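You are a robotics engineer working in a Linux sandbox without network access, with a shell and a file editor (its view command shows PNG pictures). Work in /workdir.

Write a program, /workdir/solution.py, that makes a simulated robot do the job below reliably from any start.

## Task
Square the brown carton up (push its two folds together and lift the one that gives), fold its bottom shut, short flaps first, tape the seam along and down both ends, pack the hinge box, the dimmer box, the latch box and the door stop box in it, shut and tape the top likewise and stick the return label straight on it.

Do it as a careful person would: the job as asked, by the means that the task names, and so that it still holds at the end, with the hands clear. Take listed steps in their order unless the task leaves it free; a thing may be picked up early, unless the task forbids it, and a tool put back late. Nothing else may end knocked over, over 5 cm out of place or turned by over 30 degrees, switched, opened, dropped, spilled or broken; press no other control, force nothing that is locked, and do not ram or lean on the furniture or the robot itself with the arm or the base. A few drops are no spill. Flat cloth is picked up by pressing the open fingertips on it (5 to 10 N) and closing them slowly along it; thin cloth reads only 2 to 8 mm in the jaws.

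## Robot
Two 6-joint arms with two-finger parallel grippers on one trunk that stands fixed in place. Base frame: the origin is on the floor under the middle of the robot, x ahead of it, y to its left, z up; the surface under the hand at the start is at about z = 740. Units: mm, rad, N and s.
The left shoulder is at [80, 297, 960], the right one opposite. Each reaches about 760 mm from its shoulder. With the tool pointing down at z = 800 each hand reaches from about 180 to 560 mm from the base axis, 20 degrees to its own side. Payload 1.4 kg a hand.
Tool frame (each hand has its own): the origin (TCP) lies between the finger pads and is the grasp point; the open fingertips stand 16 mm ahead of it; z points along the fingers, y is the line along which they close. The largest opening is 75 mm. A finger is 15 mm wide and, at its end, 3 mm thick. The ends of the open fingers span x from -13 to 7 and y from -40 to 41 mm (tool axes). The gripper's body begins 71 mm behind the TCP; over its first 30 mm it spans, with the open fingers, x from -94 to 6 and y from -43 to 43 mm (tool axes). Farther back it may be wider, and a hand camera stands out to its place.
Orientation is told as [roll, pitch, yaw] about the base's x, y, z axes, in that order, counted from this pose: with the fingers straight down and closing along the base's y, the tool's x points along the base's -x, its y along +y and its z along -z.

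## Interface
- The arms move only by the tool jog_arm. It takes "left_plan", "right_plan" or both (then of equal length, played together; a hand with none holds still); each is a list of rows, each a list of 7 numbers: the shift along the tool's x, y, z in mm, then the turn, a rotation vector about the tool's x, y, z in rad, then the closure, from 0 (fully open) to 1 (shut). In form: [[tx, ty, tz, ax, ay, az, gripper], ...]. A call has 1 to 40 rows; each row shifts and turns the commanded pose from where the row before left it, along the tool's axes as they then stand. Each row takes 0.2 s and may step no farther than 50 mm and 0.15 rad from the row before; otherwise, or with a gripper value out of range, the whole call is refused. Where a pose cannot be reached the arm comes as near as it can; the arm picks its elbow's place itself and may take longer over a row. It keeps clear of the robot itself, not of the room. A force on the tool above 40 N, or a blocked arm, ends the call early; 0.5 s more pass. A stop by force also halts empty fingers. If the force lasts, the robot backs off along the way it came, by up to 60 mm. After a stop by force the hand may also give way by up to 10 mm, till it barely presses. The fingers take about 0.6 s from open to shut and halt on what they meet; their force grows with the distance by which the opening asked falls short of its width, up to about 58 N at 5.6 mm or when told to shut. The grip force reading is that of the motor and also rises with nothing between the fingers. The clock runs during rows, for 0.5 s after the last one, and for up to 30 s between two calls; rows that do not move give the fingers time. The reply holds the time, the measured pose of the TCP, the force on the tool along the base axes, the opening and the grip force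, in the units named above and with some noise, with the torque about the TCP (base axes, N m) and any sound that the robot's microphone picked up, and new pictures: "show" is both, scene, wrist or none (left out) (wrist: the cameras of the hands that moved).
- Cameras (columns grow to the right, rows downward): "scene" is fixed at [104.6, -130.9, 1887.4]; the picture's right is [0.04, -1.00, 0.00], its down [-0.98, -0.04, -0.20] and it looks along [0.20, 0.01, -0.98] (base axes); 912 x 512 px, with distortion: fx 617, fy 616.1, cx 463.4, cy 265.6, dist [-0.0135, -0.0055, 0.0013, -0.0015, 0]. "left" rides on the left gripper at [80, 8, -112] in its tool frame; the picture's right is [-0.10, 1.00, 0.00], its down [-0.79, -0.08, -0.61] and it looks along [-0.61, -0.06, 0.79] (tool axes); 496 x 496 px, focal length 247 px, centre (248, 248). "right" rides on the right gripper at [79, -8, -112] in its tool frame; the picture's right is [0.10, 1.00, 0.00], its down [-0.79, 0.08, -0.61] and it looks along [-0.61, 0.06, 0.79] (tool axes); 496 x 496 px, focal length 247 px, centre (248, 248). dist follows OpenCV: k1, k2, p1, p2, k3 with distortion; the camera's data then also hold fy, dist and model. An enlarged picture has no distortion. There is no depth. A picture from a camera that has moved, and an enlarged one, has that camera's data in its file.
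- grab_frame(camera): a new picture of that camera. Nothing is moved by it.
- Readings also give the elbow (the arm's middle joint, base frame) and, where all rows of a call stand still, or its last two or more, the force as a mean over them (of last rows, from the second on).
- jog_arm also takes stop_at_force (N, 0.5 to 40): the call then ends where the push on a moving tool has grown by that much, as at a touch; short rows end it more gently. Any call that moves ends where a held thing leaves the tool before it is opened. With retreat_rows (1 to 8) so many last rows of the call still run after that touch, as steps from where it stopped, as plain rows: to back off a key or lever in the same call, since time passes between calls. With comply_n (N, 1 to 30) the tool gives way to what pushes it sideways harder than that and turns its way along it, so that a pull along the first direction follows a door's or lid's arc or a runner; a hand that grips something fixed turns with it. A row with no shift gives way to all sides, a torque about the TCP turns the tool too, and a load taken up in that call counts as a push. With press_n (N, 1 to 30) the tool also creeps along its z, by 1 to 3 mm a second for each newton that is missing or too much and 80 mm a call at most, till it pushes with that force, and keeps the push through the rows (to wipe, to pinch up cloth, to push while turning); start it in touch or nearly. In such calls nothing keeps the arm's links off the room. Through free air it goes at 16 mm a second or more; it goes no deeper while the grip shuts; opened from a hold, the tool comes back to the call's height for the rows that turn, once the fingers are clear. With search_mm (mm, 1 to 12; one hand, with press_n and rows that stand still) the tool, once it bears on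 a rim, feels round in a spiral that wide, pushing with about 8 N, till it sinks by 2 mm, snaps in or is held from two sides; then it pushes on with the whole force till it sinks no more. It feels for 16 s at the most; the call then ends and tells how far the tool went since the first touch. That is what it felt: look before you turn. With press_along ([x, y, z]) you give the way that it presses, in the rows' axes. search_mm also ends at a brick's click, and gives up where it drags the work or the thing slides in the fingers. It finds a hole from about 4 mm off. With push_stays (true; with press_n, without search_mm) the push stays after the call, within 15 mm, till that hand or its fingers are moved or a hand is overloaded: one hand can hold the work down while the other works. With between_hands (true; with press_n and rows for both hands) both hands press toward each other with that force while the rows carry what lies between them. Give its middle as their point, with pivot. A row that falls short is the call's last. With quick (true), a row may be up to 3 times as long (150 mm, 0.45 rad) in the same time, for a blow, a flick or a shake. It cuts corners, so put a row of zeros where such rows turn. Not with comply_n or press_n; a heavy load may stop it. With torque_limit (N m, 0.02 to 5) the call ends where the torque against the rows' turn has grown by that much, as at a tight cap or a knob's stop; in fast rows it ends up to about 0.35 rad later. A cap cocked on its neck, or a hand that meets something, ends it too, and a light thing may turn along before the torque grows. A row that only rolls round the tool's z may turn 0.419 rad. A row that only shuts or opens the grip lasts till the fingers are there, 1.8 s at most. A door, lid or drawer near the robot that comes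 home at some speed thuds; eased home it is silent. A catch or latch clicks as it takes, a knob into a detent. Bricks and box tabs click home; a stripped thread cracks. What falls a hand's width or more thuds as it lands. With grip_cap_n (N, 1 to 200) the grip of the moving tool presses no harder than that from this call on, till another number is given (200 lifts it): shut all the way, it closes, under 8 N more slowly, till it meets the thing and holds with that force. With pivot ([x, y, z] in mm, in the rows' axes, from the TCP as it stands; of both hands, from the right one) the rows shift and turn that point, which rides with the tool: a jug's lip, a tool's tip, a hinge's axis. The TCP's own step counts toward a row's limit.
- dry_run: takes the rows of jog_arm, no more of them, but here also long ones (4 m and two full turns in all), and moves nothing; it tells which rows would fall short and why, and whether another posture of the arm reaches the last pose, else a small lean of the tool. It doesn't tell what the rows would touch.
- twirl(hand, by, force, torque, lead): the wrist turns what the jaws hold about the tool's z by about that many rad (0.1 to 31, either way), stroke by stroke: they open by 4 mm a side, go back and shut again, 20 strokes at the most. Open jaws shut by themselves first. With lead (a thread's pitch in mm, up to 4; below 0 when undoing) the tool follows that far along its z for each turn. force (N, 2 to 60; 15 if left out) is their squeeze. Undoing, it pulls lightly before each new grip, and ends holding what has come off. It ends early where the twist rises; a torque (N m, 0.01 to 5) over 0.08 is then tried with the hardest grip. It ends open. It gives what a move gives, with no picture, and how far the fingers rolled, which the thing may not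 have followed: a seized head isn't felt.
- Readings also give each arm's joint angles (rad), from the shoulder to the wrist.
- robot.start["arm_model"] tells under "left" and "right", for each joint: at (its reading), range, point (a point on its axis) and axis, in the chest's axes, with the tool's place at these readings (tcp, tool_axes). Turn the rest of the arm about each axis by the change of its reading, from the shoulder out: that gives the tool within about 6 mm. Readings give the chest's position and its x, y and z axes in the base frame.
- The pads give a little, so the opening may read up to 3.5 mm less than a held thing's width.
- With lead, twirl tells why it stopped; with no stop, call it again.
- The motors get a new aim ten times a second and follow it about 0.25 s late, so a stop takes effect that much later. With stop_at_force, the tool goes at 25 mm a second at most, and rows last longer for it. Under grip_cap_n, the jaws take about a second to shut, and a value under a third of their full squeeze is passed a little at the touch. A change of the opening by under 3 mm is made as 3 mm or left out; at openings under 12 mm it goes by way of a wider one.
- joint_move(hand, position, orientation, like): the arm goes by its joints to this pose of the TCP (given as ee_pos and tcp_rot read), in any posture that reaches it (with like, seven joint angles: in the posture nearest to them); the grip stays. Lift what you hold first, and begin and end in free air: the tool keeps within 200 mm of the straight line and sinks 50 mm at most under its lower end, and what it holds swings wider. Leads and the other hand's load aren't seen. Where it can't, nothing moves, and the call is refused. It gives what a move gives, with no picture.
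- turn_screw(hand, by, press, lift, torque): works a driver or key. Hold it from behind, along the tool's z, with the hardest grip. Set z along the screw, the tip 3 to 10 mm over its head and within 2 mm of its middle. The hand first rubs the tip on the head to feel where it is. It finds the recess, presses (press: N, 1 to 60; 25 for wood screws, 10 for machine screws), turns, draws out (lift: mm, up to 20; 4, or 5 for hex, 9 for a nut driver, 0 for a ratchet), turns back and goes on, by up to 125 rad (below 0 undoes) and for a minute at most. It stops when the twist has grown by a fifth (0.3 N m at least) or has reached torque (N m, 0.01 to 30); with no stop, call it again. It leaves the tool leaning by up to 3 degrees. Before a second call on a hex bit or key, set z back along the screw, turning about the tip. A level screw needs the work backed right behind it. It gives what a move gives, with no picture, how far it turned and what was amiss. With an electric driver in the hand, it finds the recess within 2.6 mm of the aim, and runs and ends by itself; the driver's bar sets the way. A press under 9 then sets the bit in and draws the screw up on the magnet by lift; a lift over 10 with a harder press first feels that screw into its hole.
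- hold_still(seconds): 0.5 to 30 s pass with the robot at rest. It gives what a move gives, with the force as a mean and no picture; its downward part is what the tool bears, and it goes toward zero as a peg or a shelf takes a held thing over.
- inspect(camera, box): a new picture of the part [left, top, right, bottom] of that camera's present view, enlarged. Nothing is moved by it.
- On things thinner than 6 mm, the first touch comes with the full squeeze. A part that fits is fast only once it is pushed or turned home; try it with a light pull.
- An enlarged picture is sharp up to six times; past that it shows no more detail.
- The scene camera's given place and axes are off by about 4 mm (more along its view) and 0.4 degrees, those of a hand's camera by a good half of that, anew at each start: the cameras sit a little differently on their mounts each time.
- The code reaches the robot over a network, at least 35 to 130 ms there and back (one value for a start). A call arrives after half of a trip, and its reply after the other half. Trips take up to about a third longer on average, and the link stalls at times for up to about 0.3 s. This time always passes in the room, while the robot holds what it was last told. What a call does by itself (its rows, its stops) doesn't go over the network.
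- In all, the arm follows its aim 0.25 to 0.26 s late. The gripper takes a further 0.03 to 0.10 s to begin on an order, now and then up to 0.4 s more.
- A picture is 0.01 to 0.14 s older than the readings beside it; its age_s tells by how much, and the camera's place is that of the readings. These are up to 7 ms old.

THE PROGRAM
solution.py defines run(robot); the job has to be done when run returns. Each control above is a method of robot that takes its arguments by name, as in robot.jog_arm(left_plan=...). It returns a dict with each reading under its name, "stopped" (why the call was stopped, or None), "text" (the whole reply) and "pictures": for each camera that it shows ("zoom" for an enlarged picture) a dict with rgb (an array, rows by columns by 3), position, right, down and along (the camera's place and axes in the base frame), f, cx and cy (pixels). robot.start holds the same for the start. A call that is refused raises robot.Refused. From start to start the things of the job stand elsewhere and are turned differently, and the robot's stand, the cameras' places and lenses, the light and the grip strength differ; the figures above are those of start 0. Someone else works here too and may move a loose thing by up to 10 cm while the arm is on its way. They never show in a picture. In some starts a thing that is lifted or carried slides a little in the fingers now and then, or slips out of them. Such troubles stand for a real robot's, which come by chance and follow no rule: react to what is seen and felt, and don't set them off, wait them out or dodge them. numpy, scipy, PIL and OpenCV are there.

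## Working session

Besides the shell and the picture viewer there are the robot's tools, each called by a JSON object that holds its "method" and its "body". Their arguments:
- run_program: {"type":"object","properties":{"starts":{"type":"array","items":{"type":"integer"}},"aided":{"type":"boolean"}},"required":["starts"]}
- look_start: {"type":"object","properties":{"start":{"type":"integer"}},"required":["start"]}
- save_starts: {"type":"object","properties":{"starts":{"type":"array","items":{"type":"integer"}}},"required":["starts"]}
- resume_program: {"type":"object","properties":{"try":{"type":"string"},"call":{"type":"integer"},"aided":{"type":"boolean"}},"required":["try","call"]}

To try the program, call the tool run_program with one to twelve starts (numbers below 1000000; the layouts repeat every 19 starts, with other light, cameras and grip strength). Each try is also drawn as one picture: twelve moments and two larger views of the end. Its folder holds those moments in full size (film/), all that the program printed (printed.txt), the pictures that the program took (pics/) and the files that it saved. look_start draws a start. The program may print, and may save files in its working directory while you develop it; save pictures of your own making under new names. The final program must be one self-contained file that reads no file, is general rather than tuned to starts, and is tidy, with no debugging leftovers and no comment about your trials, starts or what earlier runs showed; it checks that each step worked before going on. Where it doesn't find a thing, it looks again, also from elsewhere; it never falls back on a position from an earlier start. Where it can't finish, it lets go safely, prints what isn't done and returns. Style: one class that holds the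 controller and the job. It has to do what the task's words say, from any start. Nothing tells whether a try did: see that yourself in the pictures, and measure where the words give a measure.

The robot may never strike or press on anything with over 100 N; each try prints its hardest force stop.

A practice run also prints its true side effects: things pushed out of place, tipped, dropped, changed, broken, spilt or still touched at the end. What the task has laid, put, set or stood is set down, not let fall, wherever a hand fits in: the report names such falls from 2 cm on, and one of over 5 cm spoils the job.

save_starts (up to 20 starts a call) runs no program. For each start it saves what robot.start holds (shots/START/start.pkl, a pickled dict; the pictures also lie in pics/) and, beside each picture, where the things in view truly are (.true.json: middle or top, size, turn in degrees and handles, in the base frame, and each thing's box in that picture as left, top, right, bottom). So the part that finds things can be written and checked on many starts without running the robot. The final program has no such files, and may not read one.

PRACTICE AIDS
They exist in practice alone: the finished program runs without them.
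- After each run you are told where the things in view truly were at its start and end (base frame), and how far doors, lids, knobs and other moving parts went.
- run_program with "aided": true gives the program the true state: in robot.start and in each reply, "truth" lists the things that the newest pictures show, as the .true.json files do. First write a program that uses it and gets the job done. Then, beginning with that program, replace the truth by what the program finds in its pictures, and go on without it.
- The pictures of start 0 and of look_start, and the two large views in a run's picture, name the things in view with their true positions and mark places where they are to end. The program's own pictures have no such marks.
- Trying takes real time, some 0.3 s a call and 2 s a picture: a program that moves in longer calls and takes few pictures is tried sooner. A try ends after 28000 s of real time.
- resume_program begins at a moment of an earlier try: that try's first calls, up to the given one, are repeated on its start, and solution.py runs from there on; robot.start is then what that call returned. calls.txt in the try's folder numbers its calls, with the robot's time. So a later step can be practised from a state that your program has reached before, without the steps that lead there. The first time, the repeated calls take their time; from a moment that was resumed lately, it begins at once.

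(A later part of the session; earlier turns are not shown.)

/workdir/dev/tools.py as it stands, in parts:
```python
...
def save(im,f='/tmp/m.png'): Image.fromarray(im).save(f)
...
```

View /workdir/runs/114_start1014/film.png

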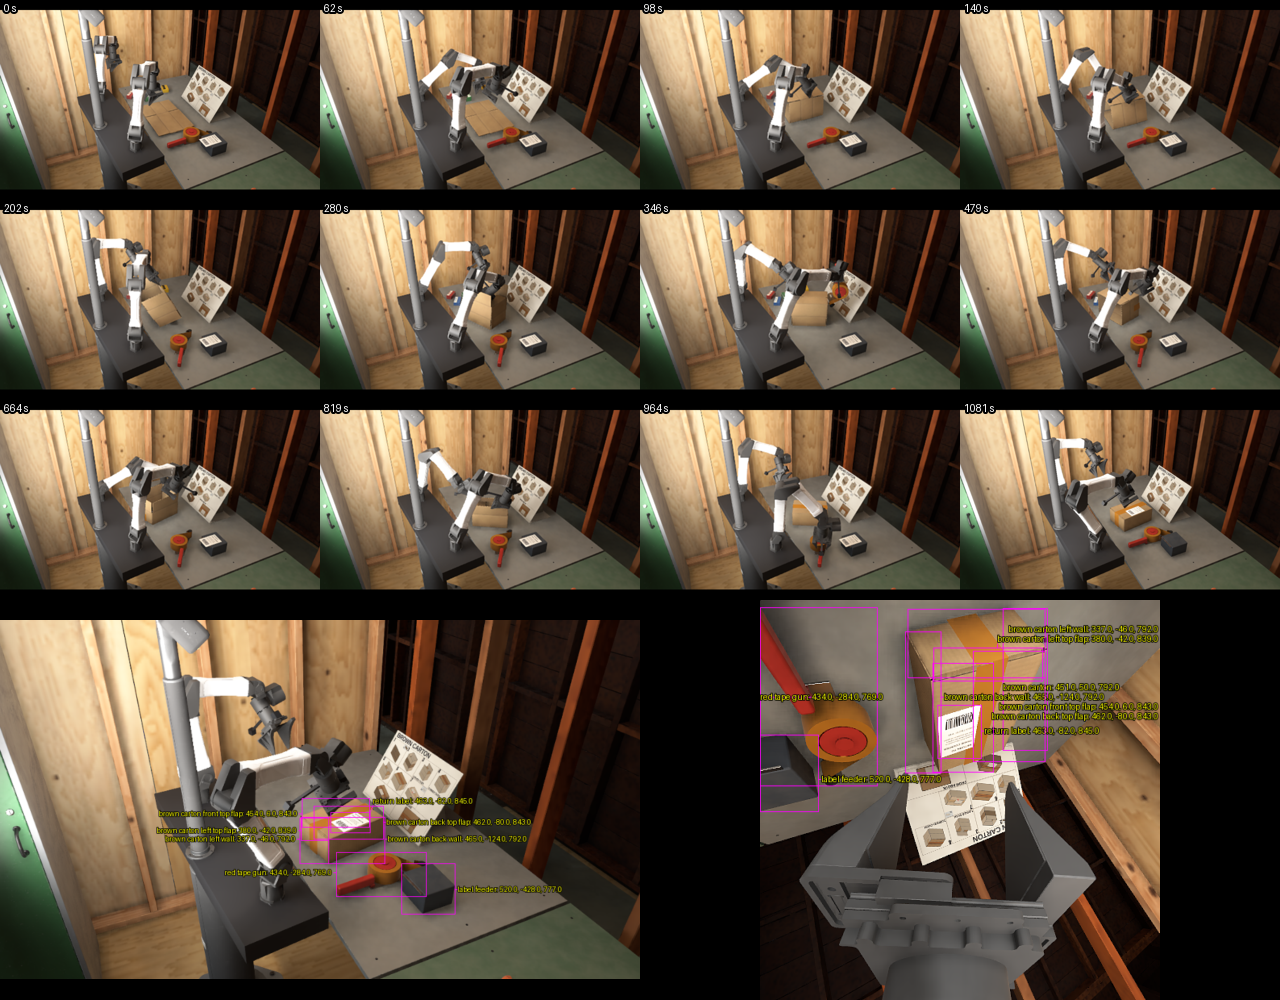

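View /workdir/runs/114_start1063/film.png

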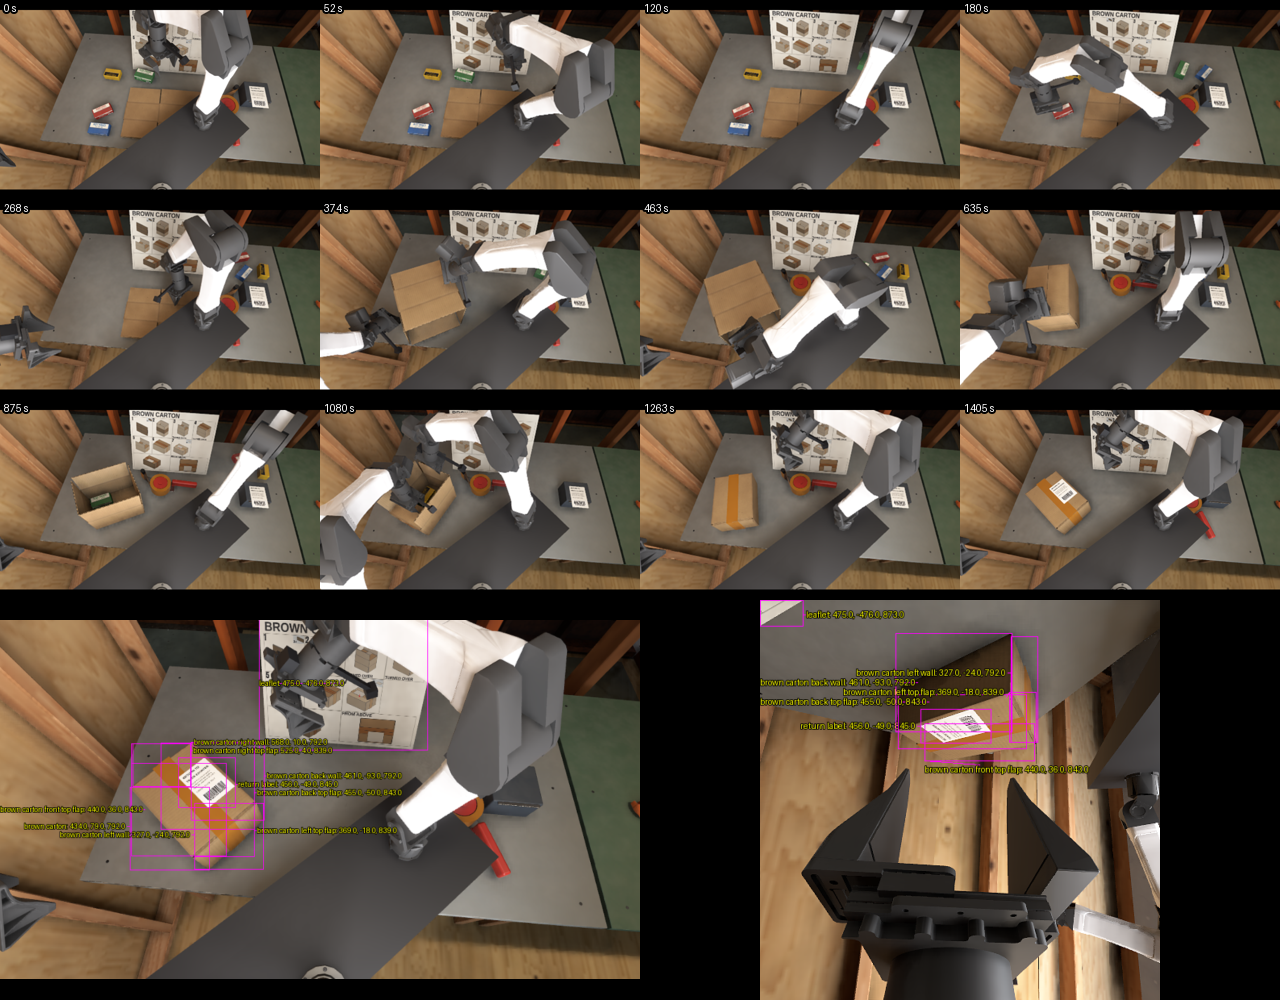

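```bash
cd /workdir && python3 - <<'E'
from PIL import Image, ImageDraw
import glob
S=[1010,1011,1012,1013,1015,1016,1017,1018]
W=Image.new('RGB',(1600,4*450))
for i,s in enumerate(S):
    f=sorted(glob.glob(f'runs/114_start{s}/film/*.png'))[-1]
    im=Image.open(f).convert('RGB'); print(im.size)
    im=im.resize((800,450)); ImageDraw.Draw(im).text((5,5),str(s),fill=(255,255,0))
    W.paste(im,((i%2)*800,(i//2)*450))
W.save('/tmp/ends.png')
E
ls runs/114_start1010/pics | wc -l; ls runs/114_start1010/pics | grep png | tr '\n' ' '
```

```text
(640, 400)
(640, 400)
(640, 400)
(640, 400)
(640, 400)
(640, 400)
(640, 400)
(640, 400)
474
000_left.png 000_right.png 000_scene.png 003_left.png 004_right.png 007_left.png 008_right.png 010_left.png 011_right.png 014_left.png 015_right.png 017_left.png 018_right.png 021_left.png 022_right.png 024_left.png 025_right.png 026_scene.png 029_zoom.png 030_left.png 031_zoom.png 033_zoom.png 034_left.png 035_zoom.png 046_zoom.png 047_left.png 056_zoom.png 057_left.png 058_zoom.png 062_zoom.png 063_zoom.png 064_zoom.png 068_zoom.png 069_zoom.png 070_zoom.png 102_zoom.png 103_zoom.png 104_zoom.png 108_zoom.png 109_zoom.png 110_zoom.png 143_zoom.png 144_zoom.png 145_zoom.png 147_zoom.png 148_zoom.png 149_zoom.png 159_zoom.png 160_zoom.png 161_zoom.png 169_zoom.png 170_zoom.png 171_zoom.png 174_zoom.png 175_zoom.png 176_zoom.png 178_zoom.png 179_zoom.png 180_right.png 189_zoom.png 190_zoom.png 191_zoom.png 195_zoom.png 196_zoom.png 197_zoom.png 279_zoom.png 280_zoom.png 281_right.png 288_zoom.png 289_left.png 292_zoom.png 294_zoom.png 295_right.png 353_zoom.png 354_zoom.png 355_right.png 364_zoom.png 365_zoom.png 366_right.png 369_zoom.png 370_zoom.png 371_zoom.png 375_zoom.png 376_zoom.png 377_zoom.png 380_zoom.png 381_zoom.png 382_zoom.png 385_zoom.png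 386_left.png 387_right.png 414_zoom.png 415_zoom.png 416_zoom.png 418_zoom.png 419_zoom.png 420_zoom.png 429_zoom.png 430_zoom.png 431_zoom.png 433_zoom.png 434_zoom.png 435_zoom.png 443_zoom.png 444_left.png 445_zoom.png 446_zoom.png 447_left.png 448_zoom.png 450_zoom.png 451_left.png 452_zoom.png 460_zoom.png 461_left.png 462_zoom.png 474_zoom.png 475_left.png 476_zoom.png 477_zoom.png 478_zoom.png 479_zoom.png 480_zoom.png 481_left.png 482_zoom.png 484_zoom.png 485_left.png 486_zoom.png 495_zoom.png 496_left.png 497_zoom.png 510_zoom.png 511_left.png 512_zoom.png 513_zoom.png 514_zoom.png 515_zoom.png 516_zoom.png 517_left.png 518_zoom.png 520_zoom.png 521_zoom.png 522_zoom.png 530_zoom.png 531_left.png 532_zoom.png 533_zoom.png 534_left.png 535_zoom.png 537_zoom.png 538_left.png 539_zoom.png 548_zoom.png 549_left.png 550_zoom.png 562_zoom.png 563_left.png 564_zoom.png 565_zoom.png 566_left.png 567_zoom.png 569_zoom.png 570_left.png 571_zoom.png 580_zoom.png 581_left.png 582_zoom.png 594_zoom.png 595_left.png 596_zoom.png 598_zoom.png 599_zoom.png 600_zoom.png 607_zoom.png 608_left.png 609_zoom.png 610_zoom.png 611_zoom.png 612_zoom.png 614_zoom.png 615_zoom.png 616_zoom.png 620_zoom.png 621_zoom.png 622_zoom.png 700_zoom.png 701_zoom.png 702_right.png 709_zoom.png 710_left.png 713_zoom.png 714_zoom.png 715_right.png 772_zoom.png 773_zoom.png 774_right.png 783_zoom.png 784_zoom.png 785_right.png 788_zoom.png 789_zoom.png 790_zoom.png 794_zoom.png 795_zoom.png 796_zoom.png 798_zoom.png 799_zoom.png 800_zoom.png 808_zoom.png 809_zoom.png 810_zoom.png 819_zoom.png 820_zoom.png 821_zoom.png 824_zoom.png 825_zoom.png 826_zoom.png 829_zoom.png 830_left.png 831_zoom.png 835_zoom.png 836_zoom.png 837_zoom.png 839_zoom.png 840_zoom.png 841_zoom.png 843_zoom.png 844_zoom.png 845_zoom.png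 857_zoom.png 858_zoom.png 859_zoom.png 881_zoom.png 882_zoom.png 883_zoom.png 884_zoom.png 885_zoom.png 886_zoom.png 
```

View /tmp/ends.png

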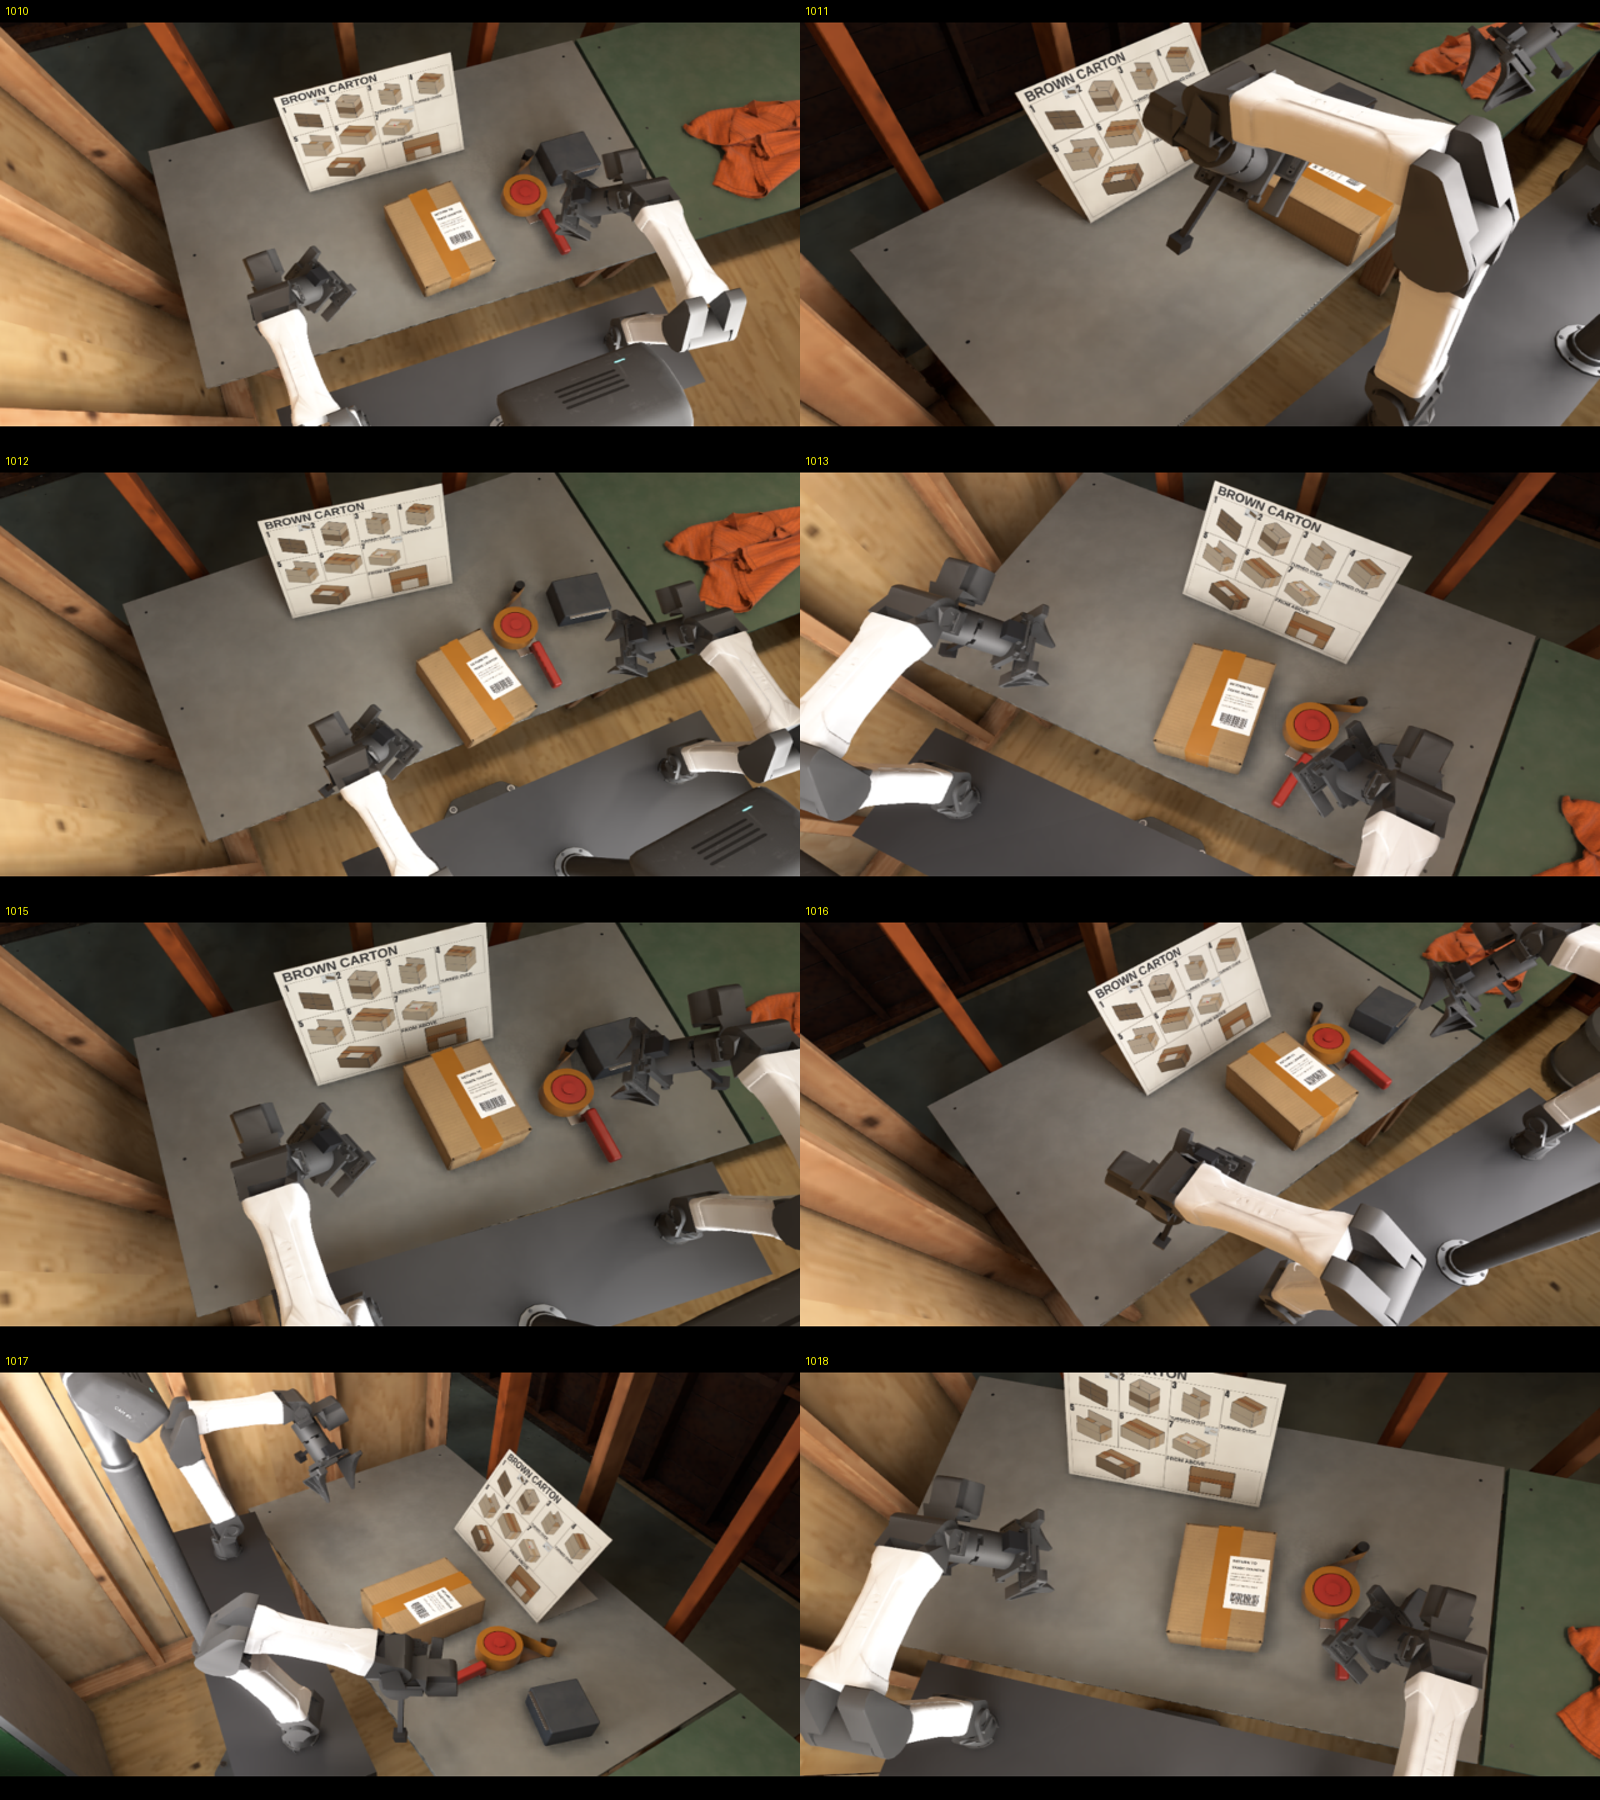

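```bash
cd /workdir && sed -n 1,620p solution.py
```

```text
import re
from contextlib import suppress
from itertools import product

import cv2
import numpy as np
from scipy import sparse
from scipy.optimize import least_squares
from scipy.spatial.distance import cdist
from scipy.spatial.transform import Rotation

HANDS = ("left", "right")
SIDE = {"left": 1, "right": -1}
OTHER = {"left": "right", "right": "left"}
DOWN = np.diag([-1.0, 1.0, -1.0])
UP = np.array([0.0, 0.0, 1.0])
LIMITS = np.array([[-2.58309, 3.01942], [-1.53589, 2.05949], [0.33, 3.05433],  # the elbow is kept short of straight
                   [-1.53589, 1.53589], [0.03491, 3.10669], [-2.05949, 2.05949]])
STIFFNESS = np.array([80.0, 80.0, 80.0, 10.5, 10.5, 10.0])  # N m / rad
TABLE = 740.0
FORK = 40.0  # the right hand's opening astride the carton's fold
BASE = {hand: np.array([60.0, 300.0 * side, TABLE]) for hand, side in SIDE.items()}  # where an arm's first axis meets the table's plane


def vec(*v):
    return np.array(v[0] if len(v) == 1 else v, float)


def unit(v):
    v = np.asarray(v, float)
    return v / np.linalg.norm(v, axis=-1, keepdims=True)


def norm(v):
    return np.linalg.norm(v, axis=-1)


def rot(v):
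    """Rotation matrix of a rotation vector."""
    return cv2.Rodrigues(np.asarray(v, float))[0]


def log(R):
    return Rotation.from_matrix(R).as_rotvec()


def rx(deg):
    return rot([np.radians(deg), 0, 0])


def ry(deg):
    return rot([0, np.radians(deg), 0])


def rz(deg):
    return rot([0, 0, np.radians(deg)])


def sin(deg):
    return np.sin(np.radians(deg))


def cos(deg):
    return np.cos(np.radians(deg))


def heading(v):
    return np.degrees(np.arctan2(v[1], v[0]))


def wrap(deg, period=360.0):
    return (deg + period / 2) % period - period / 2


def ramp(value, low, high):
    return np.clip((value - low) / (high - low), 0, 1)


def axes(z, x=None, y=None):
    """Tool axes with z as given and x (or y) as near as can be to the one given."""
    z = unit(z)
    if x is None:
        x = np.cross(y, z)
    x = unit(vec(x) - z * np.dot(x, z))
    return np.column_stack([x, np.cross(z, x), z])


def pointing(bearing, dip, roll=0.0):
    """Tool axes with the fingers toward a bearing, dipped below the level and rolled (0: camera underneath)."""
    return rz(bearing) @ ry(dip - 90) @ DOWN @ rz(roll)


class Pose:
    """A rigid placement: origin p and axes R. As a hand's goal it may hold a push (force, and torque about p)."""

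    def __init__(self, p=(0, 0, 0), R=np.eye(3), push=np.zeros(6)):
        self.p, self.R, self.push = vec(p), vec(R), push

    def __call__(self, *points):
        return vec(*points) @ self.R.T + self.p

    def __matmul__(self, other):
        return Pose(self(other.p), self.R @ other.R)

    def __add__(self, shift):
        return Pose(self.p + vec(shift), self.R, self.push)

    def __sub__(self, shift):
        return self + -vec(shift)

    def inv(self):
        return Pose(-self.R.T @ self.p, self.R.T)

    def ahead(self, mm):
        return Pose(self(0, 0, mm), self.R)

    def pushing(self, force, point=None):
        lever = np.zeros(3) if point is None else (vec(point) - self.p) / 1000
        return Pose(self.p, self.R, self.push + np.r_[force, np.cross(lever, force)])

    def toward(self, other, t):
        return Pose(self.p + t * (other.p - self.p), self.R @ rot(t * log(self.R.T @ other.R)),
                    self.push + t * (other.push - self.push))

    def yaw(self):
        return heading(self.R[:, 0])

    def off(self, other, length):
        """How far a thing of some half length lies from another placement."""
        return max(norm(self(x, 0, 0) - other(x, 0, 0)) for x in (-length, length))


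def tip_at(point, R):
    """The tool's pose with its fingertips at a point."""
    return Pose(point, R).ahead(-16)


def forward(hand, q):
    """The tool's pose at these joint angles."""
    s = SIDE[hand]
    fore = q[1] + q[2] - np.pi / 2
    pitch = fore + q[3]
    r = 20 + 264 * np.sin(q[1]) + 245 * np.cos(fore) + 60 * np.sin(fore) + 74 * np.cos(pitch)
    z = 264 * np.cos(q[1]) - 245 * np.sin(fore) + 60 * np.cos(fore) - 74 * np.sin(pitch)
    base = rot([0, 0, -s * q[0]])
    R = base @ rot([0, pitch - np.pi / 2, 0]) @ rot([s * (q[4] - np.pi / 2), 0, 0]) @ DOWN @ rot([0, 0, -s * q[5]])
    return Pose(vec(60, 300 * s, 960) + base @ vec(r, 0, z) + R @ vec(44, 0, 166.25), R)


def inverse(hand, pose):
    """Joint angles for a tool pose, and the least room to a limit in degrees (below 0: out of reach)."""
    s = SIDE[hand]
    d = pose(-44, 0, -166.25) - vec(60, 300 * s, 960)
    azimuth = np.arctan2(d[1], d[0])
    local = rot([0, 0, -azimuth]) @ pose.R
    pitch = np.arctan2(-local[2, 2], local[0, 2])
    pitch += 2 * np.pi * (pitch < -2.0)
    lean = np.arcsin(np.clip(local[1, 2], -1, 1))
    u, v = np.hypot(d[0], d[1]) - 20 - 74 * np.cos(pitch), d[2] + 74 * np.sin(pitch)
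    upper, fore, span = 264.0, np.hypot(245, 60), np.hypot(u, v)
    bend = np.arccos(np.clip((span ** 2 - upper ** 2 - fore ** 2) / (2 * upper * fore), -1, cos(7)))
    shoulder = np.arctan2(u, v) - np.arctan2(fore * np.sin(bend), upper + fore * np.cos(bend))
    elbow = bend + np.arctan2(60, 245)
    rest = (rot([0, pitch - np.pi / 2, 0]) @ rot([lean, 0, 0]) @ DOWN).T @ local
    q = vec(-s * azimuth, shoulder, elbow, pitch - shoulder - elbow + np.pi / 2, np.pi / 2 + s * lean,
            -s * np.arctan2(rest[1, 0], rest[0, 0]))
    room = np.degrees(np.minimum(q - LIMITS[:, 0], LIMITS[:, 1] - q)).min()
    return q, min(room, upper + fore - span)


def registration(hand, offset, error):
    """How an arm with these joint offsets is displaced as a whole. Its readings are right on average over its working area,
    but for the sag of its links and some error."""
    read = vec(list(product((250, 500), (200 * SIDE[hand], 400 * SIDE[hand]), (780, 900))))
    true = vec([forward(hand, inverse(hand, Pose(p, DOWN))[0] + offset).p for p in read])
    turn = Rotation.align_vectors(read - read.mean(0), true - true.mean(0))[0].as_matrix()
    return Pose(read.mean(0) - 0.7 * UP, ry(-0.6) @ turn) @ error @ Pose(-true.mean(0))


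def jacobian(hand, q):
    """Tool speed (m) and spin for each joint's speed."""
    a = forward(hand, q)
    columns = []
    for step in np.eye(6) * 1e-5:
        b = forward(hand, q + step)
        spin = b.R @ a.R.T
        columns.append(np.r_[(b.p - a.p) / 1000, spin[2, 1], spin[0, 2], spin[1, 0]] / 1e-5)
    return np.column_stack(columns)


class Failed(Exception):
    """A step of the job could not be done."""


class Block:
    """A box-shaped body: the pose of its middle, its size and, if it is to be known by that, its colour."""

    def __init__(self, pose, size, colour=""):
        self.pose, self.size, self.colour = pose, vec(size), colour

    def corners(self):
        return self.pose(vec(list(product((-0.5, 0.5), repeat=3))) * self.size)

    def balls(self, radius=8.0, step=22.0):
        """Balls that fill it."""
        radius = min(radius, self.size.min() / 2)
        grid = product(*[np.linspace(radius - s / 2, s / 2 - radius, int(np.ceil((s - 2 * radius) / step)) + 1) for s in self.size])
        return placed(self.pose, vec([(*point, radius) for point in grid]))


def chain(a, b, count):
    """Balls (x, y, z, radius) in a row."""
    return np.linspace(a, b, count)


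FINGER = np.vstack([chain((4, 1.5, 13, 3), (3, 3, -6, 4), 4), chain((-5, 1.5, 13, 3), (-17, 3, -6, 4), 4),
                    chain((1, 5, -16, 6), (-3, 11, -50, 11), 4), chain((-28, 5, -16, 6), (-84, 11, -52, 11), 6),
                    chain((-18, 8, -32, 9), (-44, 11, -50, 11), 2)])
PALM = np.vstack([chain((-80, y, -76, 19), (0, y, -76, 19), 4) for y in (-28, 0, 28)]
                 + [chain((-44, 0, -108, 31), (-44, 0, -166, 34), 3), chain((0, 0, -122, 9), (66, 0, -122, 9), 5),
                    [(89, 0, -122, 23)]])
TRUNK = [((45, 0, 830), (262, 870, 60)), ((10, 0, 910), (160, 380, 100)), ((-50, 0, 1400), (70, 70, 1000)),
         ((60, 300, 925), (90, 80, 130)), ((60, -300, 925), (90, 80, 130))]


def placed(pose, balls):
    return np.c_[pose(balls[:, :3]), balls[:, 3]]


def arm_balls(hand, q, opening, held=None):
    """Balls that cover the fingers, the hand, the arm and what it holds."""
    tool = forward(hand, q)
    finger = FINGER + (0, opening / 2, 0, 0)
    out, up = vec(np.cos(q[0]), -SIDE[hand] * np.sin(q[0]), 0), vec(0, 0, 1)
    fore = q[1] + q[2] - np.pi / 2
    along, over = [(out * np.cos(a) - up * np.sin(a)) for a in (fore + q[3], fore + q[3] - np.pi / 2)]
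    shoulder = vec(60, 300 * SIDE[hand], 960) + 20 * out
    elbow = shoulder + 264 * (out * np.sin(q[1]) + up * np.cos(q[1]))
    wrist = tool(-44, 0, -166.25)
    joint = wrist - 74 * along
    return np.vstack([placed(tool, np.vstack([finger, finger * (1, -1, 1, 1), PALM] + ([] if held is None else [held]))),
                      [np.r_[wrist + 50 * over, 42], np.r_[wrist - 40 * along + 35 * over, 32]],
                      chain(np.r_[joint, 42], np.r_[joint - 245 * (out * np.cos(fore) - up * np.sin(fore)), 44], 6),
                      chain(np.r_[elbow, 52], np.r_[0.5 * (elbow + shoulder), 46], 3)])


def distance(balls, blocks):
    """The least gap between balls and blocks."""
    if not blocks:
        return 999.0
    local = (balls[None, :, :3] - vec([b.pose.p for b in blocks])[:, None]) @ vec([b.pose.R for b in blocks])
    beyond = np.abs(local) - vec([b.size for b in blocks])[:, None] / 2
    return (norm(np.maximum(beyond, 0)) + np.minimum(beyond.max(2), 0) - balls[:, 3]).min()


def ball_distance(a, b):
    return (cdist(a[:, :3], b[:, :3]) - a[:, 3:] - b[:, 3]).min()


def spot_at(x, y, yaw):
    """A place on the table."""
    return Pose((x, y, TABLE), rz(yaw))


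def table_grid(xs, ys):
    return np.stack(np.meshgrid(xs, ys, TABLE), -1)[:, :, 0]


class Carton:
    """The carton on a spot of the table, standing with its middle at some height or (without one) lying with its upper
    end toward the robot. It is square at 90 degrees. Its own axes: x across, y along the seam, z toward the upper end.
    Walls and flaps are counted +y, -y (short), +x, -x (long); a flap's angle tells how far it is folded in."""

    WIDTH, LENGTH, BOARD, FLAP, SHORT, LONG = 170.0, 240.0, 3.5, 85.0, 47.0, 50.5
    HALF = vec(WIDTH / 2 + BOARD, LENGTH / 2 + BOARD, LONG + BOARD / 2)
    ON_FLAPS, ON_BOTTOM = LONG + FLAP, HALF[2]
    SET = 0.56  # the share of its folding that a flap keeps when it is let go

    def __init__(self, spot, height=None, square=90.0, upper=(0, 0, 0, 0), lower=(0, 0, 0, 0)):
        self.spot, self.height, self.square, self.upper, self.lower = spot, height, square, vec(upper), vec(lower)
        if height is None:
            self.pose = spot @ Pose(vec(0, -self.WIDTH * cos(square), 2 * self.BOARD + self.WIDTH * sin(square)) / 2, ry(-90))
        else:
            self.pose = spot + height * UP

    def moved(self, spot, square=None):
        return Carton(spot, self.height, square or self.square, self.upper, self.lower)

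    def sprung(self):
        """The carton when its upper flaps are let go without tape."""
        return Carton(self.spot, self.height, self.square, np.minimum(self.upper, (80, 80, 50, 50)), self.lower)

    @staticmethod
    def flat(spot):
        """The room that it takes while it lies flat."""
        return Block(spot @ Pose((0, -85, 20)), (250, 400, 40))

    def wall(self, k):
        """The pose of a wall's middle (x outward), its width and half its height."""
        side, board = 1 - 2 * (k % 2), Pose((self.BOARD / 2, 0, 0))
        if k < 2:
            return self.pose @ Pose((0, side * self.LENGTH / 2, 0), rz(self.square - 90 + side * 90)) @ board, self.WIDTH, self.SHORT
        middle = side * self.WIDTH / 2 * vec(sin(self.square), -cos(self.square), 0)
        return self.pose @ Pose(middle, rz(90 - side * 90)) @ board, self.LENGTH, self.LONG

    def flap(self, k, end=1, angle=None):
        """The pose of a flap's hinge: x out of its outer face, z from the hinge to its edge."""
        wall, _, half = self.wall(k)
        angle = (self.upper if end > 0 else self.lower)[k] if angle is None else angle
        return wall @ Pose((0, 0, end * half), rx(90 - 90 * end) @ ry(-angle))

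    def blocks(self):
        """The four walls, the upper flaps and the lower flaps."""
        walls = [self.wall(k) for k in range(4)]
        return ([Block(pose, (self.BOARD, width, 2 * half), "card") for pose, width, half in walls]
                + [Block(self.flap(k, end).ahead(self.FLAP / 2), (self.BOARD, 160 if k < 2 else 240, self.FLAP), "card")
                   for end in (1, -1) for k in range(4)])


def on_handle(back, tilt, roll):
    """A pose of the tool across the tape gun's handle, from the spot under its roll."""
    return Pose((-back, -26, 26), ry(-tilt) @ rz(roll) @ DOWN)


class Gun:
    """The tape gun. Its frame lies in the roller: x away from the handle, y to the roll's side, z up when it lies."""

    ROLLER = 12.0
    LYING = Pose((105, -60, 29))  # from the spot under its roll
    GRASPS = [on_handle(*style) for style in ((100, 25, 0), (79, 15, 180), (93, 34, 0), (100, 43, 0), (111, 10, 0), (79, -5, 180), (90, -25, 180))]
    FOREHAND, BACKHAND = GRASPS[:2]
    MIDDLE, TOP = vec(-20, -15, 29), vec(-27, -27, 53)  # of its weight; of its roll, where a fingertip drags it
    BALLS = np.vstack([chain((-280, 34, 0, 16), (-176, 34, 0, 16), 6), chain((0, 0, -16, 13), (0, 0, 16, 13), 3), [(-35, 20, 0, 27)],
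                       [(-107 + 27 * cos(a), 60 + 27 * sin(a), 0, 29) for a in range(0, 360, 60)]])

    @staticmethod
    def blocks(place):
        return [Block(place @ Pose((-230, 34, 0)), (128, 24, 30)), Block(place @ Pose((-26, 14, 0)), (76, 52, 54))] + [
            Block(place @ Pose((-107, 60, 0), rz(turn)), (104, 43, 58)) for turn in (0, 45, 90, 135)]

    @staticmethod
    def parts(place):
        """The handle, the tape on its way round the roller, the roll and its hub, as they look. Glare makes the roll as pale as card."""
        return [Block(place @ Pose((-229, 34, 0)), (128, 24, 30), "red"), Block(place @ Pose((-34, 39, 0), rz(-62)), (102, 1, 48), "tape"),
                Block(place @ Pose((0, 0, 0), rz(-62)), (18, 18, 54)), Block(place @ Pose((-2, 17, 0), rz(-38)), (28, 1, 48), "tape")] + [
            Block(place @ Pose((-105, 60, 0), rz(turn)), (across, across * 0.158, height), colour)
            for across, height, colour in ((106, 48, "card"), (71, 49, "red")) for turn in range(0, 180, 18)]

    @staticmethod
    def dragged(spot, shift):
        """The spot that it comes to when it is dragged along the table."""
        lever = (Gun.TOP - Gun.MIDDLE) * (1, 1, 0)
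        for _ in range(8):
            turn = np.cross(spot.R @ lever, shift / 8) / (lever @ lever + 77 ** 2)
            spot = Pose(spot(Gun.TOP) + shift / 8, rot(turn) @ spot.R) @ Pose(-Gun.TOP)
        return spot

    @staticmethod
    def upright(tilt):
        """Its axes when it is drawn along +y with the handle leaning ahead."""
< truncated lines 361-365 >
...ng looks, what room it takes and how it is carried, all from its spot on the table. Its patch (colours, height
    and size) gives it away, and it is gripped across its first part."""

    def __init__(self, looks, patch, yaws, room=None, balls=None, weight=1.5, middle=(0, 0, 15), squeeze=22):
        self.looks, self.patch, self.yaws, self.room = looks, patch, yaws, room or looks
        self.balls = looks[0].balls(14) if balls is None else balls
        self.width, self.weight, self.middle, self.squeeze = looks[0].size[1], weight, middle, squeeze

    def parts(self, spot):
        return [Block(spot @ b.pose, b.size, b.colour) for b in self.looks]

    def blocks(self, spot):
        return [Block(spot @ b.pose, b.size) for b in self.room]


def box_shapes(size, colour):
    """A box lying flat, on its side and on its end."""
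    return [Shape([Block(Pose((0, 0, size[c] / 2)), (size[a], size[b], size[c]), colour)], (colour, size[c] / 2, 70), range(0, 180, 36))
            for a, b, c in ((0, 1, 2), (0, 2, 1), (1, 2, 0))]


def leaflet(thickness):
    """The propped-up leaflet. Its foot lies in shade and tells nothing."""
    foot = Pose((-67, 0, 0), ry(26.8))
    return [Block(foot @ Pose((thickness / 2, 0, 148.5)), (thickness, 420, 297), "white"), Block(foot.ahead(28), (4, 424, 60))]


BOXES = {"hinge box": box_shapes((95, 52, 28), "blue"), "dimmer box": box_shapes((100, 54, 38), "green"),
         "latch box": box_shapes((90, 45, 32), "red"), "door stop box": box_shapes((85, 50, 34), "yellow")}
LABEL = Block(Pose((0, 0, 75)), (114, 76, 1), "white")
SHAPES = {"leaflet": [Shape(leaflet(1), ("white", 133, 200), (0, -30, 30), leaflet(40))],
          "gun": [Shape(Gun.parts(Gun.LYING), ("tape red", 50, 110), range(0, 360, 45), Gun.blocks(Gun.LYING),
                        placed(Gun.LYING, Gun.BALLS), 3.4, Gun.MIDDLE, 200)],
          "label": [Shape([LABEL, Block(Pose((26, 0, 37)), (118, 120, 74))], ("white", 75, 90), (0, -30, 30))], **BOXES,
          "carton": [Shape(Carton(Pose(), None, 2).blocks(), ("card", 5, 220), (0, -30, 30))]}


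COLOURS = {"card": (30, 20, 0.21), "tape": (31, 12, 0.55), "red": (0, 16, 0.3), "yellow": (48, 12.5, 0.52), "green": (130, 45, 0.16),
           "blue": (220, 30, 0.25)}  # hue, its spread and least saturation, with the table's grey for white


def cast(origin, rays, blocks):
    """How far each ray runs to each block (9999 where it misses)."""
    R, half = vec([b.pose.R for b in blocks]), vec([b.size for b in blocks])[:, None] / 2
    start, pace = (origin - vec([b.pose.p for b in blocks]))[:, None] @ R, 1 / (rays @ R + 1e-12)
    enter, leave = (-start * pace - half * abs(pace)).max(2), (-start * pace + half * abs(pace)).min(2)
    return np.where((enter < leave) & (enter > 0), enter, 9999)


def edge_points(parts):
    """Points along the edges of blocks: each one's block, its place in the block's axes and the edge's axis."""
    step = max(b.size.max() for b in parts) / 14
    found = []
    for n, axis in product(range(len(parts)), range(3)):
        count = round(parts[n].size[axis] / step)
        found += [np.r_[n, np.roll(((i + 0.5) / count - 0.5, a, b), axis) * parts[n].size, np.eye(3)[axis]]
                  for i, a, b in product(range(count), (-0.5, 0.5), (-0.5, 0.5))]
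    found = vec(found)
    return found[:, 0].astype(int), found[:, 1:4], found[:, 4:]


class View:
    """A picture with the place and lens of its camera."""

    def __init__(self, name, picture):
        self.name, self.rgb = name, picture["rgb"]
        R = np.column_stack([picture[k] for k in ("right", "down", "along")])
        self.told = self.pose = Pose(picture["position"], Rotation.from_matrix(R).as_matrix())
        self.f = vec(picture["f"], picture.get("fy") or picture["f"])
        self.c = vec(picture["cx"], picture["cy"])
        self.dist = None if picture.get("dist") is None else vec(picture["dist"])
        self.size = vec(self.rgb.shape[1], self.rgb.shape[0])
        self.hands = self.balls = self.grey = self.grid = self.arm_depth = self.depth = None
        self.maps, self.strain = {}, 0.5

    def project(self, points):
        """Pixels (from the picture's corner) of points; those behind the camera land far outside."""
        d = (np.asarray(points, float) - self.pose.p) @ self.pose.R
        depth = np.maximum(d[..., 2], 1e-3)
        x, y = np.clip(d[..., 0] / depth, -50, 50), np.clip(d[..., 1] / depth, -50, 50)
        if self.dist is not None:
            k1, k2, p1, p2, k3 = self.dist
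            r2 = np.minimum(x * x + y * y, 2.0)
            k = 1 + r2 * (k1 + r2 * (k2 + r2 * k3))
            x, y = x * k + 2 * p1 * x * y + p2 * (r2 + 2 * x * x), y * k + p1 * (r2 + 2 * y * y) + 2 * p2 * x * y
        return np.stack([x, y], -1) * self.f + self.c

    def rays(self, pixels):
        """Unit rays through pixels, in the camera's axes."""
        xy = (np.atleast_2d(pixels) - self.c) / self.f
        if self.dist is not None:
            xy = cv2.undistortPoints(xy[:, None], np.eye(3), self.dist)[:, 0]
        return unit(np.c_[xy, np.ones(len(xy))])

    def inside(self, pixels, border=2):
        return ((pixels > border) & (pixels < self.size - border)).all(-1)

    def sample(self, pixels, image):
        uv = (pixels * image.shape[1] / self.size[0] - 0.5).astype(np.float32)
        return cv2.remap(image, uv[..., 0], uv[..., 1], cv2.INTER_LINEAR, borderMode=cv2.BORDER_REPLICATE)

    def screen(self, blocks):
        """Note how far the camera sees in each direction before the arms or these blocks are in the way."""
        if self.arm_depth is None:
            columns, rows = np.int32(self.size * 112 / self.size[1])
            self.grid = self.rays((np.mgrid[:rows, :columns][::-1].reshape(2, -1).T + 0.5) * self.size / (columns, rows)) @ self.pose.R.T
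            balls = self.balls - np.r_[self.pose.p, -2]
            balls = balls[norm(balls[:, :3]) > balls[:, 3] + 25]
            ahead = self.grid @ balls[:, :3].T
            hit = ahead > np.sqrt(norm(balls[:, :3]) ** 2 - balls[:, 3] ** 2)
            self.arm_depth = np.where(hit, ahead - balls[:, 3], 9999).min(1).reshape(rows, columns)
        depth = np.minimum(self.arm_depth, cast(self.pose.p, self.grid, blocks).min(0).reshape(self.arm_depth.shape))
        self.depth = cv2.erode(np.float32(depth), np.ones((3, 3)))
        return self

    def sees(self, points):
        """The pixels of points (rows by columns of them), and which of them are in sight."""
        pixels = self.project(points)
        return pixels, self.inside(pixels) & (self.sample(pixels, self.depth) > norm(points - self.pose.p) - 8)

    def likeness(self, colour):
        """How much each pixel is of a colour, from 0 to 1. Print in it, and a box's white panels, count with it."""
        if colour not in self.maps:
            hue, depth, light = cv2.split(cv2.cvtColor(np.float32(cv2.GaussianBlur(self.rgb, (0, 0), 0.7) / self.grey), cv2.COLOR_RGB2HSV))
            if colour == "white":
                like = ramp(light, 1.2, 1.6) * ramp(depth, 0.28, 0.14)
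            else:
                middle, spread, least = COLOURS[colour]
                like = ramp(depth, least - 0.08, least + 0.08) * ramp(abs(wrap(hue - middle)), 1.2 * spread, 0.8 * spread) * ramp(light, 0.1, 0.22)
            like = np.float32(like)
            if colour not in ("card", "tape"):
                patches = cv2.findContours(np.uint8(like > 0.5), cv2.RETR_EXTERNAL, cv2.CHAIN_APPROX_SIMPLE)[0]
                filled = np.zeros_like(like)
                for patch in patches:
                    cv2.fillPoly(filled, [patch if colour == "white" else cv2.convexHull(patch)], 1)
                like = np.maximum(like, cv2.erode(filled, np.ones((3, 3))))
            if colour not in ("card", "tape", "white"):
                white = self.likeness("white") * cv2.resize(np.float32(self.arm_depth > 9000), like.shape[::-1])
                both = cv2.morphologyEx(np.maximum(like, white), cv2.MORPH_CLOSE, np.ones((5, 5)))
                patch = cv2.connectedComponents(np.uint8(both > 0.5))[1]
                share = np.bincount(patch.ravel(), like.ravel()) / (np.bincount(patch.ravel()) + 1)
                like = np.maximum(like, 0.8 * both * (share[patch] > 0.3))
            self.maps[colour] = like
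        return self.maps[colour]

    def outline(self, parts, edges, reach):
        """Hold the outline of coloured blocks against the picture. For each edge point on it: the point's number, the way
        outward, how far that way the colour ends (mm), how clearly it does, and how much colour lies within the point."""
        owner, local, along = edges
        R, middle = vec([b.pose.R for b in parts])[owner], vec([b.pose.p for b in parts])[owner]
        points = np.einsum("nij,nj->ni", R, local) + middle
        facing = (np.einsum("nji,nj->ni", R, self.pose.p - points) * local > 0) & (along == 0)
        k = np.flatnonzero((facing.sum(1) == 1) & self.sees(points[None])[1][0])
        out = unit(np.cross(np.einsum("nij,nj->ni", R[k], along[k]), points[k] - self.pose.p))
        out *= np.sign(np.sum(out * (points[k] - middle[k]), 1))[:, None]
        colours = np.array([b.colour for b in parts] + [""])
        first = [np.vstack([cast(self.pose.p, unit(points[k] + mm * out - self.pose.p), parts), np.full(len(k), 9000)]).argmin(0) for mm in (-0.3, 3, 11)]
        own = colours[owner[k]]
        keep = (own != "") & (colours[first[0]] == own) & (colours[first[1]] != own) & (colours[first[2]] != own)
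        k, out, own = k[keep], out[keep], own[keep]
        if not len(k):
            return k, out, *np.zeros((3, 0))
        steps = np.linspace(-1, 1, 20) * (reach + 2 * norm(points[k] - self.pose.p) / self.f[0])[:, None]
        pixels, seen = self.sees(points[k, None] + steps[..., None] * out[:, None])
        like = sum((own == colour)[:, None] * self.sample(pixels, self.likeness(colour)) for colour in set(own))
        gain = np.cumsum(seen * (like - 0.5), 1)
        top = gain[:, :-1].max(1)
        belief = np.exp(3 * (gain[:, :-1] - top[:, None]))
        clear, filled = ramp(np.minimum(top, top - gain[:, -1]), 0.2, 1.5), like[:, :5].mean(1)
        if reach < 10:  # where card meets its like, a step in shade tells the edge
            shade = np.pad(np.log(self.sample(pixels, self.rgb) + 12.0), ((0, 0), (3, 3), (0, 0)), "edge")
            step = norm(sum(shade[:, 4 + i:23 + i] - shade[:, 3 - i:22 - i] for i in range(4))) / 4
            alike = (own == "card") & (clear < 0.5) & (filled > 0.5) & seen.all(1)
            belief[alike] = (step ** 6 + 1e-12)[alike]
            clear[alike] = np.maximum(clear, ramp(step.max(1), 0.12, 0.35))[alike]
        return k, out, np.sum(belief * (steps[:, 1:] + steps[:, :-1]), 1) / belief.sum(1) / 2, clear, filled


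def fit(views, model, seeds, spread, reach=30):
    """Fit a model (numbers to coloured blocks) to pictures, each of which may be a little off. Gives the numbers that fit
    best, from the best of the seeds, and the share of the model's outline that the pictures bear out."""
    edges, count = edge_points(model(vec(seeds[0]))), len(spread)
    excuse = 0.7 * any(part.colour in ("card", "tape", "white") for part in model(vec(seeds[0])))  # these often meet their like

    def places(x):
        parts = model(x)
        return np.einsum("nij,nj->ni", vec([b.pose.R for b in parts])[edges[0]], edges[1]) + vec([b.pose.p for b in parts])[edges[0]]

    def improve(x, seed, reach):
        parts, points = model(x[:count]), places(x[:count])
        slopes = np.stack([places(x[:count] + step) - points for step in np.eye(count) * 0.1], -1) * 10
        A, b, borne, total = np.diag(spread ** -2), (seed - x) / spread ** 2, 0.0, 0.1
        for n, view in enumerate(views):
            own = np.r_[:count, count + 3 * n + np.arange(3)]
            k, out, end, clear, filled = view.outline([Block(p.pose + x[own[-3:]], p.size, p.colour) for p in parts], edges, reach)
            far = norm(points[k] - view.pose.p)
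            doubt = 0.8 + far * (0.5 / view.f[0] + (0.0012 if view.name == "scene" else 0.002))
            trust = clear / (1 + end ** 2 / (doubt ** 2 + reach ** 2 / 3))
            J, weight = np.c_[np.einsum("ni,nij->nj", out, slopes[k]), out], trust / doubt ** 2 / 4
            A[np.ix_(own, own)] += J.T * weight @ J
            b[own] += J.T @ (weight * end)
            borne += np.sum((trust + filled / 2 - 0.5) / doubt)
            total += np.sum((1 - excuse * filled * (1 - clear)) / doubt)
        return x + np.linalg.solve(A, b), seed, borne / (total + 2)

    spread = np.r_[spread, np.repeat([view.strain + norm(view.pose.p - places(vec(seeds[0])).mean(0)) / 280 for view in views], 3)]
    tries = [(np.r_[seed, np.zeros(3 * len(views))],) * 3 for seed in seeds]
    for n, reach in enumerate([reach, *np.geomspace(reach, 3, 7)]):
        tries = sorted((improve(x, seed, reach) for x, seed, _ in tries), key=lambda t: -t[2])[:max(2, 96 >> n)]
    return tries[0][0][:count], tries[0][2]


class Job:
    """The controller of the two arms and the packing job."""

    def __init__(self, robot):
        self.robot = robot
        self.last = robot.start
        self.offset = {h: np.zeros(6) for h in HANDS}
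        self.base, self.trunk = {h: Pose() for h in HANDS}, Pose()
        self.lens_error = {c: Pose() for c in HANDS + ("scene",)}
        self.scene = View("scene", robot.start["pictures"]["scene"])
        self.lens = {h: View(h, robot.start["pictures"][h]) for h in HANDS}
        self.mount = {h: self.read(h).inv() @ self.lens[h].told for h in HANDS}
        self.sent = {h: self.read(h) for h in HANDS}
        self.goal = dict(self.sent)
        self.load = {h: None for h in HANDS}
        self.grip = {h: 0.0 for h in HANDS}
        self.held = {h: None for h in HANDS}
        self.carried = {h: None for h in HANDS}
        self.hold, self.adrift = {}, set()
        self.extra = {h: np.zeros(3) for h in HANDS}
        self.point = {h: vec(0, 0, 16) for h in HANDS}
        self.things, self.spots, self.shape, self.grey = {}, {}, {}, {}
        self.carton, self.guesses, self.seen_at = None, [], None
        self.home = self.rest = None

    def call(self, control, **arguments):
        try:
            return getattr(self.robot, control)(**arguments)
        except self.robot.Refused as refusal:
            raise Failed("the robot refused a call (%s)" % refusal)

    # ---- poses: "read" is what the motors tell, all others are corrected by the calibration

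    def read(self, hand):
        return Pose(self.last[hand + "_ee_pos"], Rotation.from_euler("xyz", self.last[hand + "_tcp_rot"]).as_matrix() @ DOWN)

    def angles(self, hand, pose):
        return inverse(hand, self.base[hand].inv() @ pose)[0]

    def tool_at(self, hand, q):
        return self.base[hand] @ forward(hand, q)

    def corrected(self, hand, pose):
        return self.tool_at(hand, inverse(hand, pose)[0] + self.offset[hand])
```

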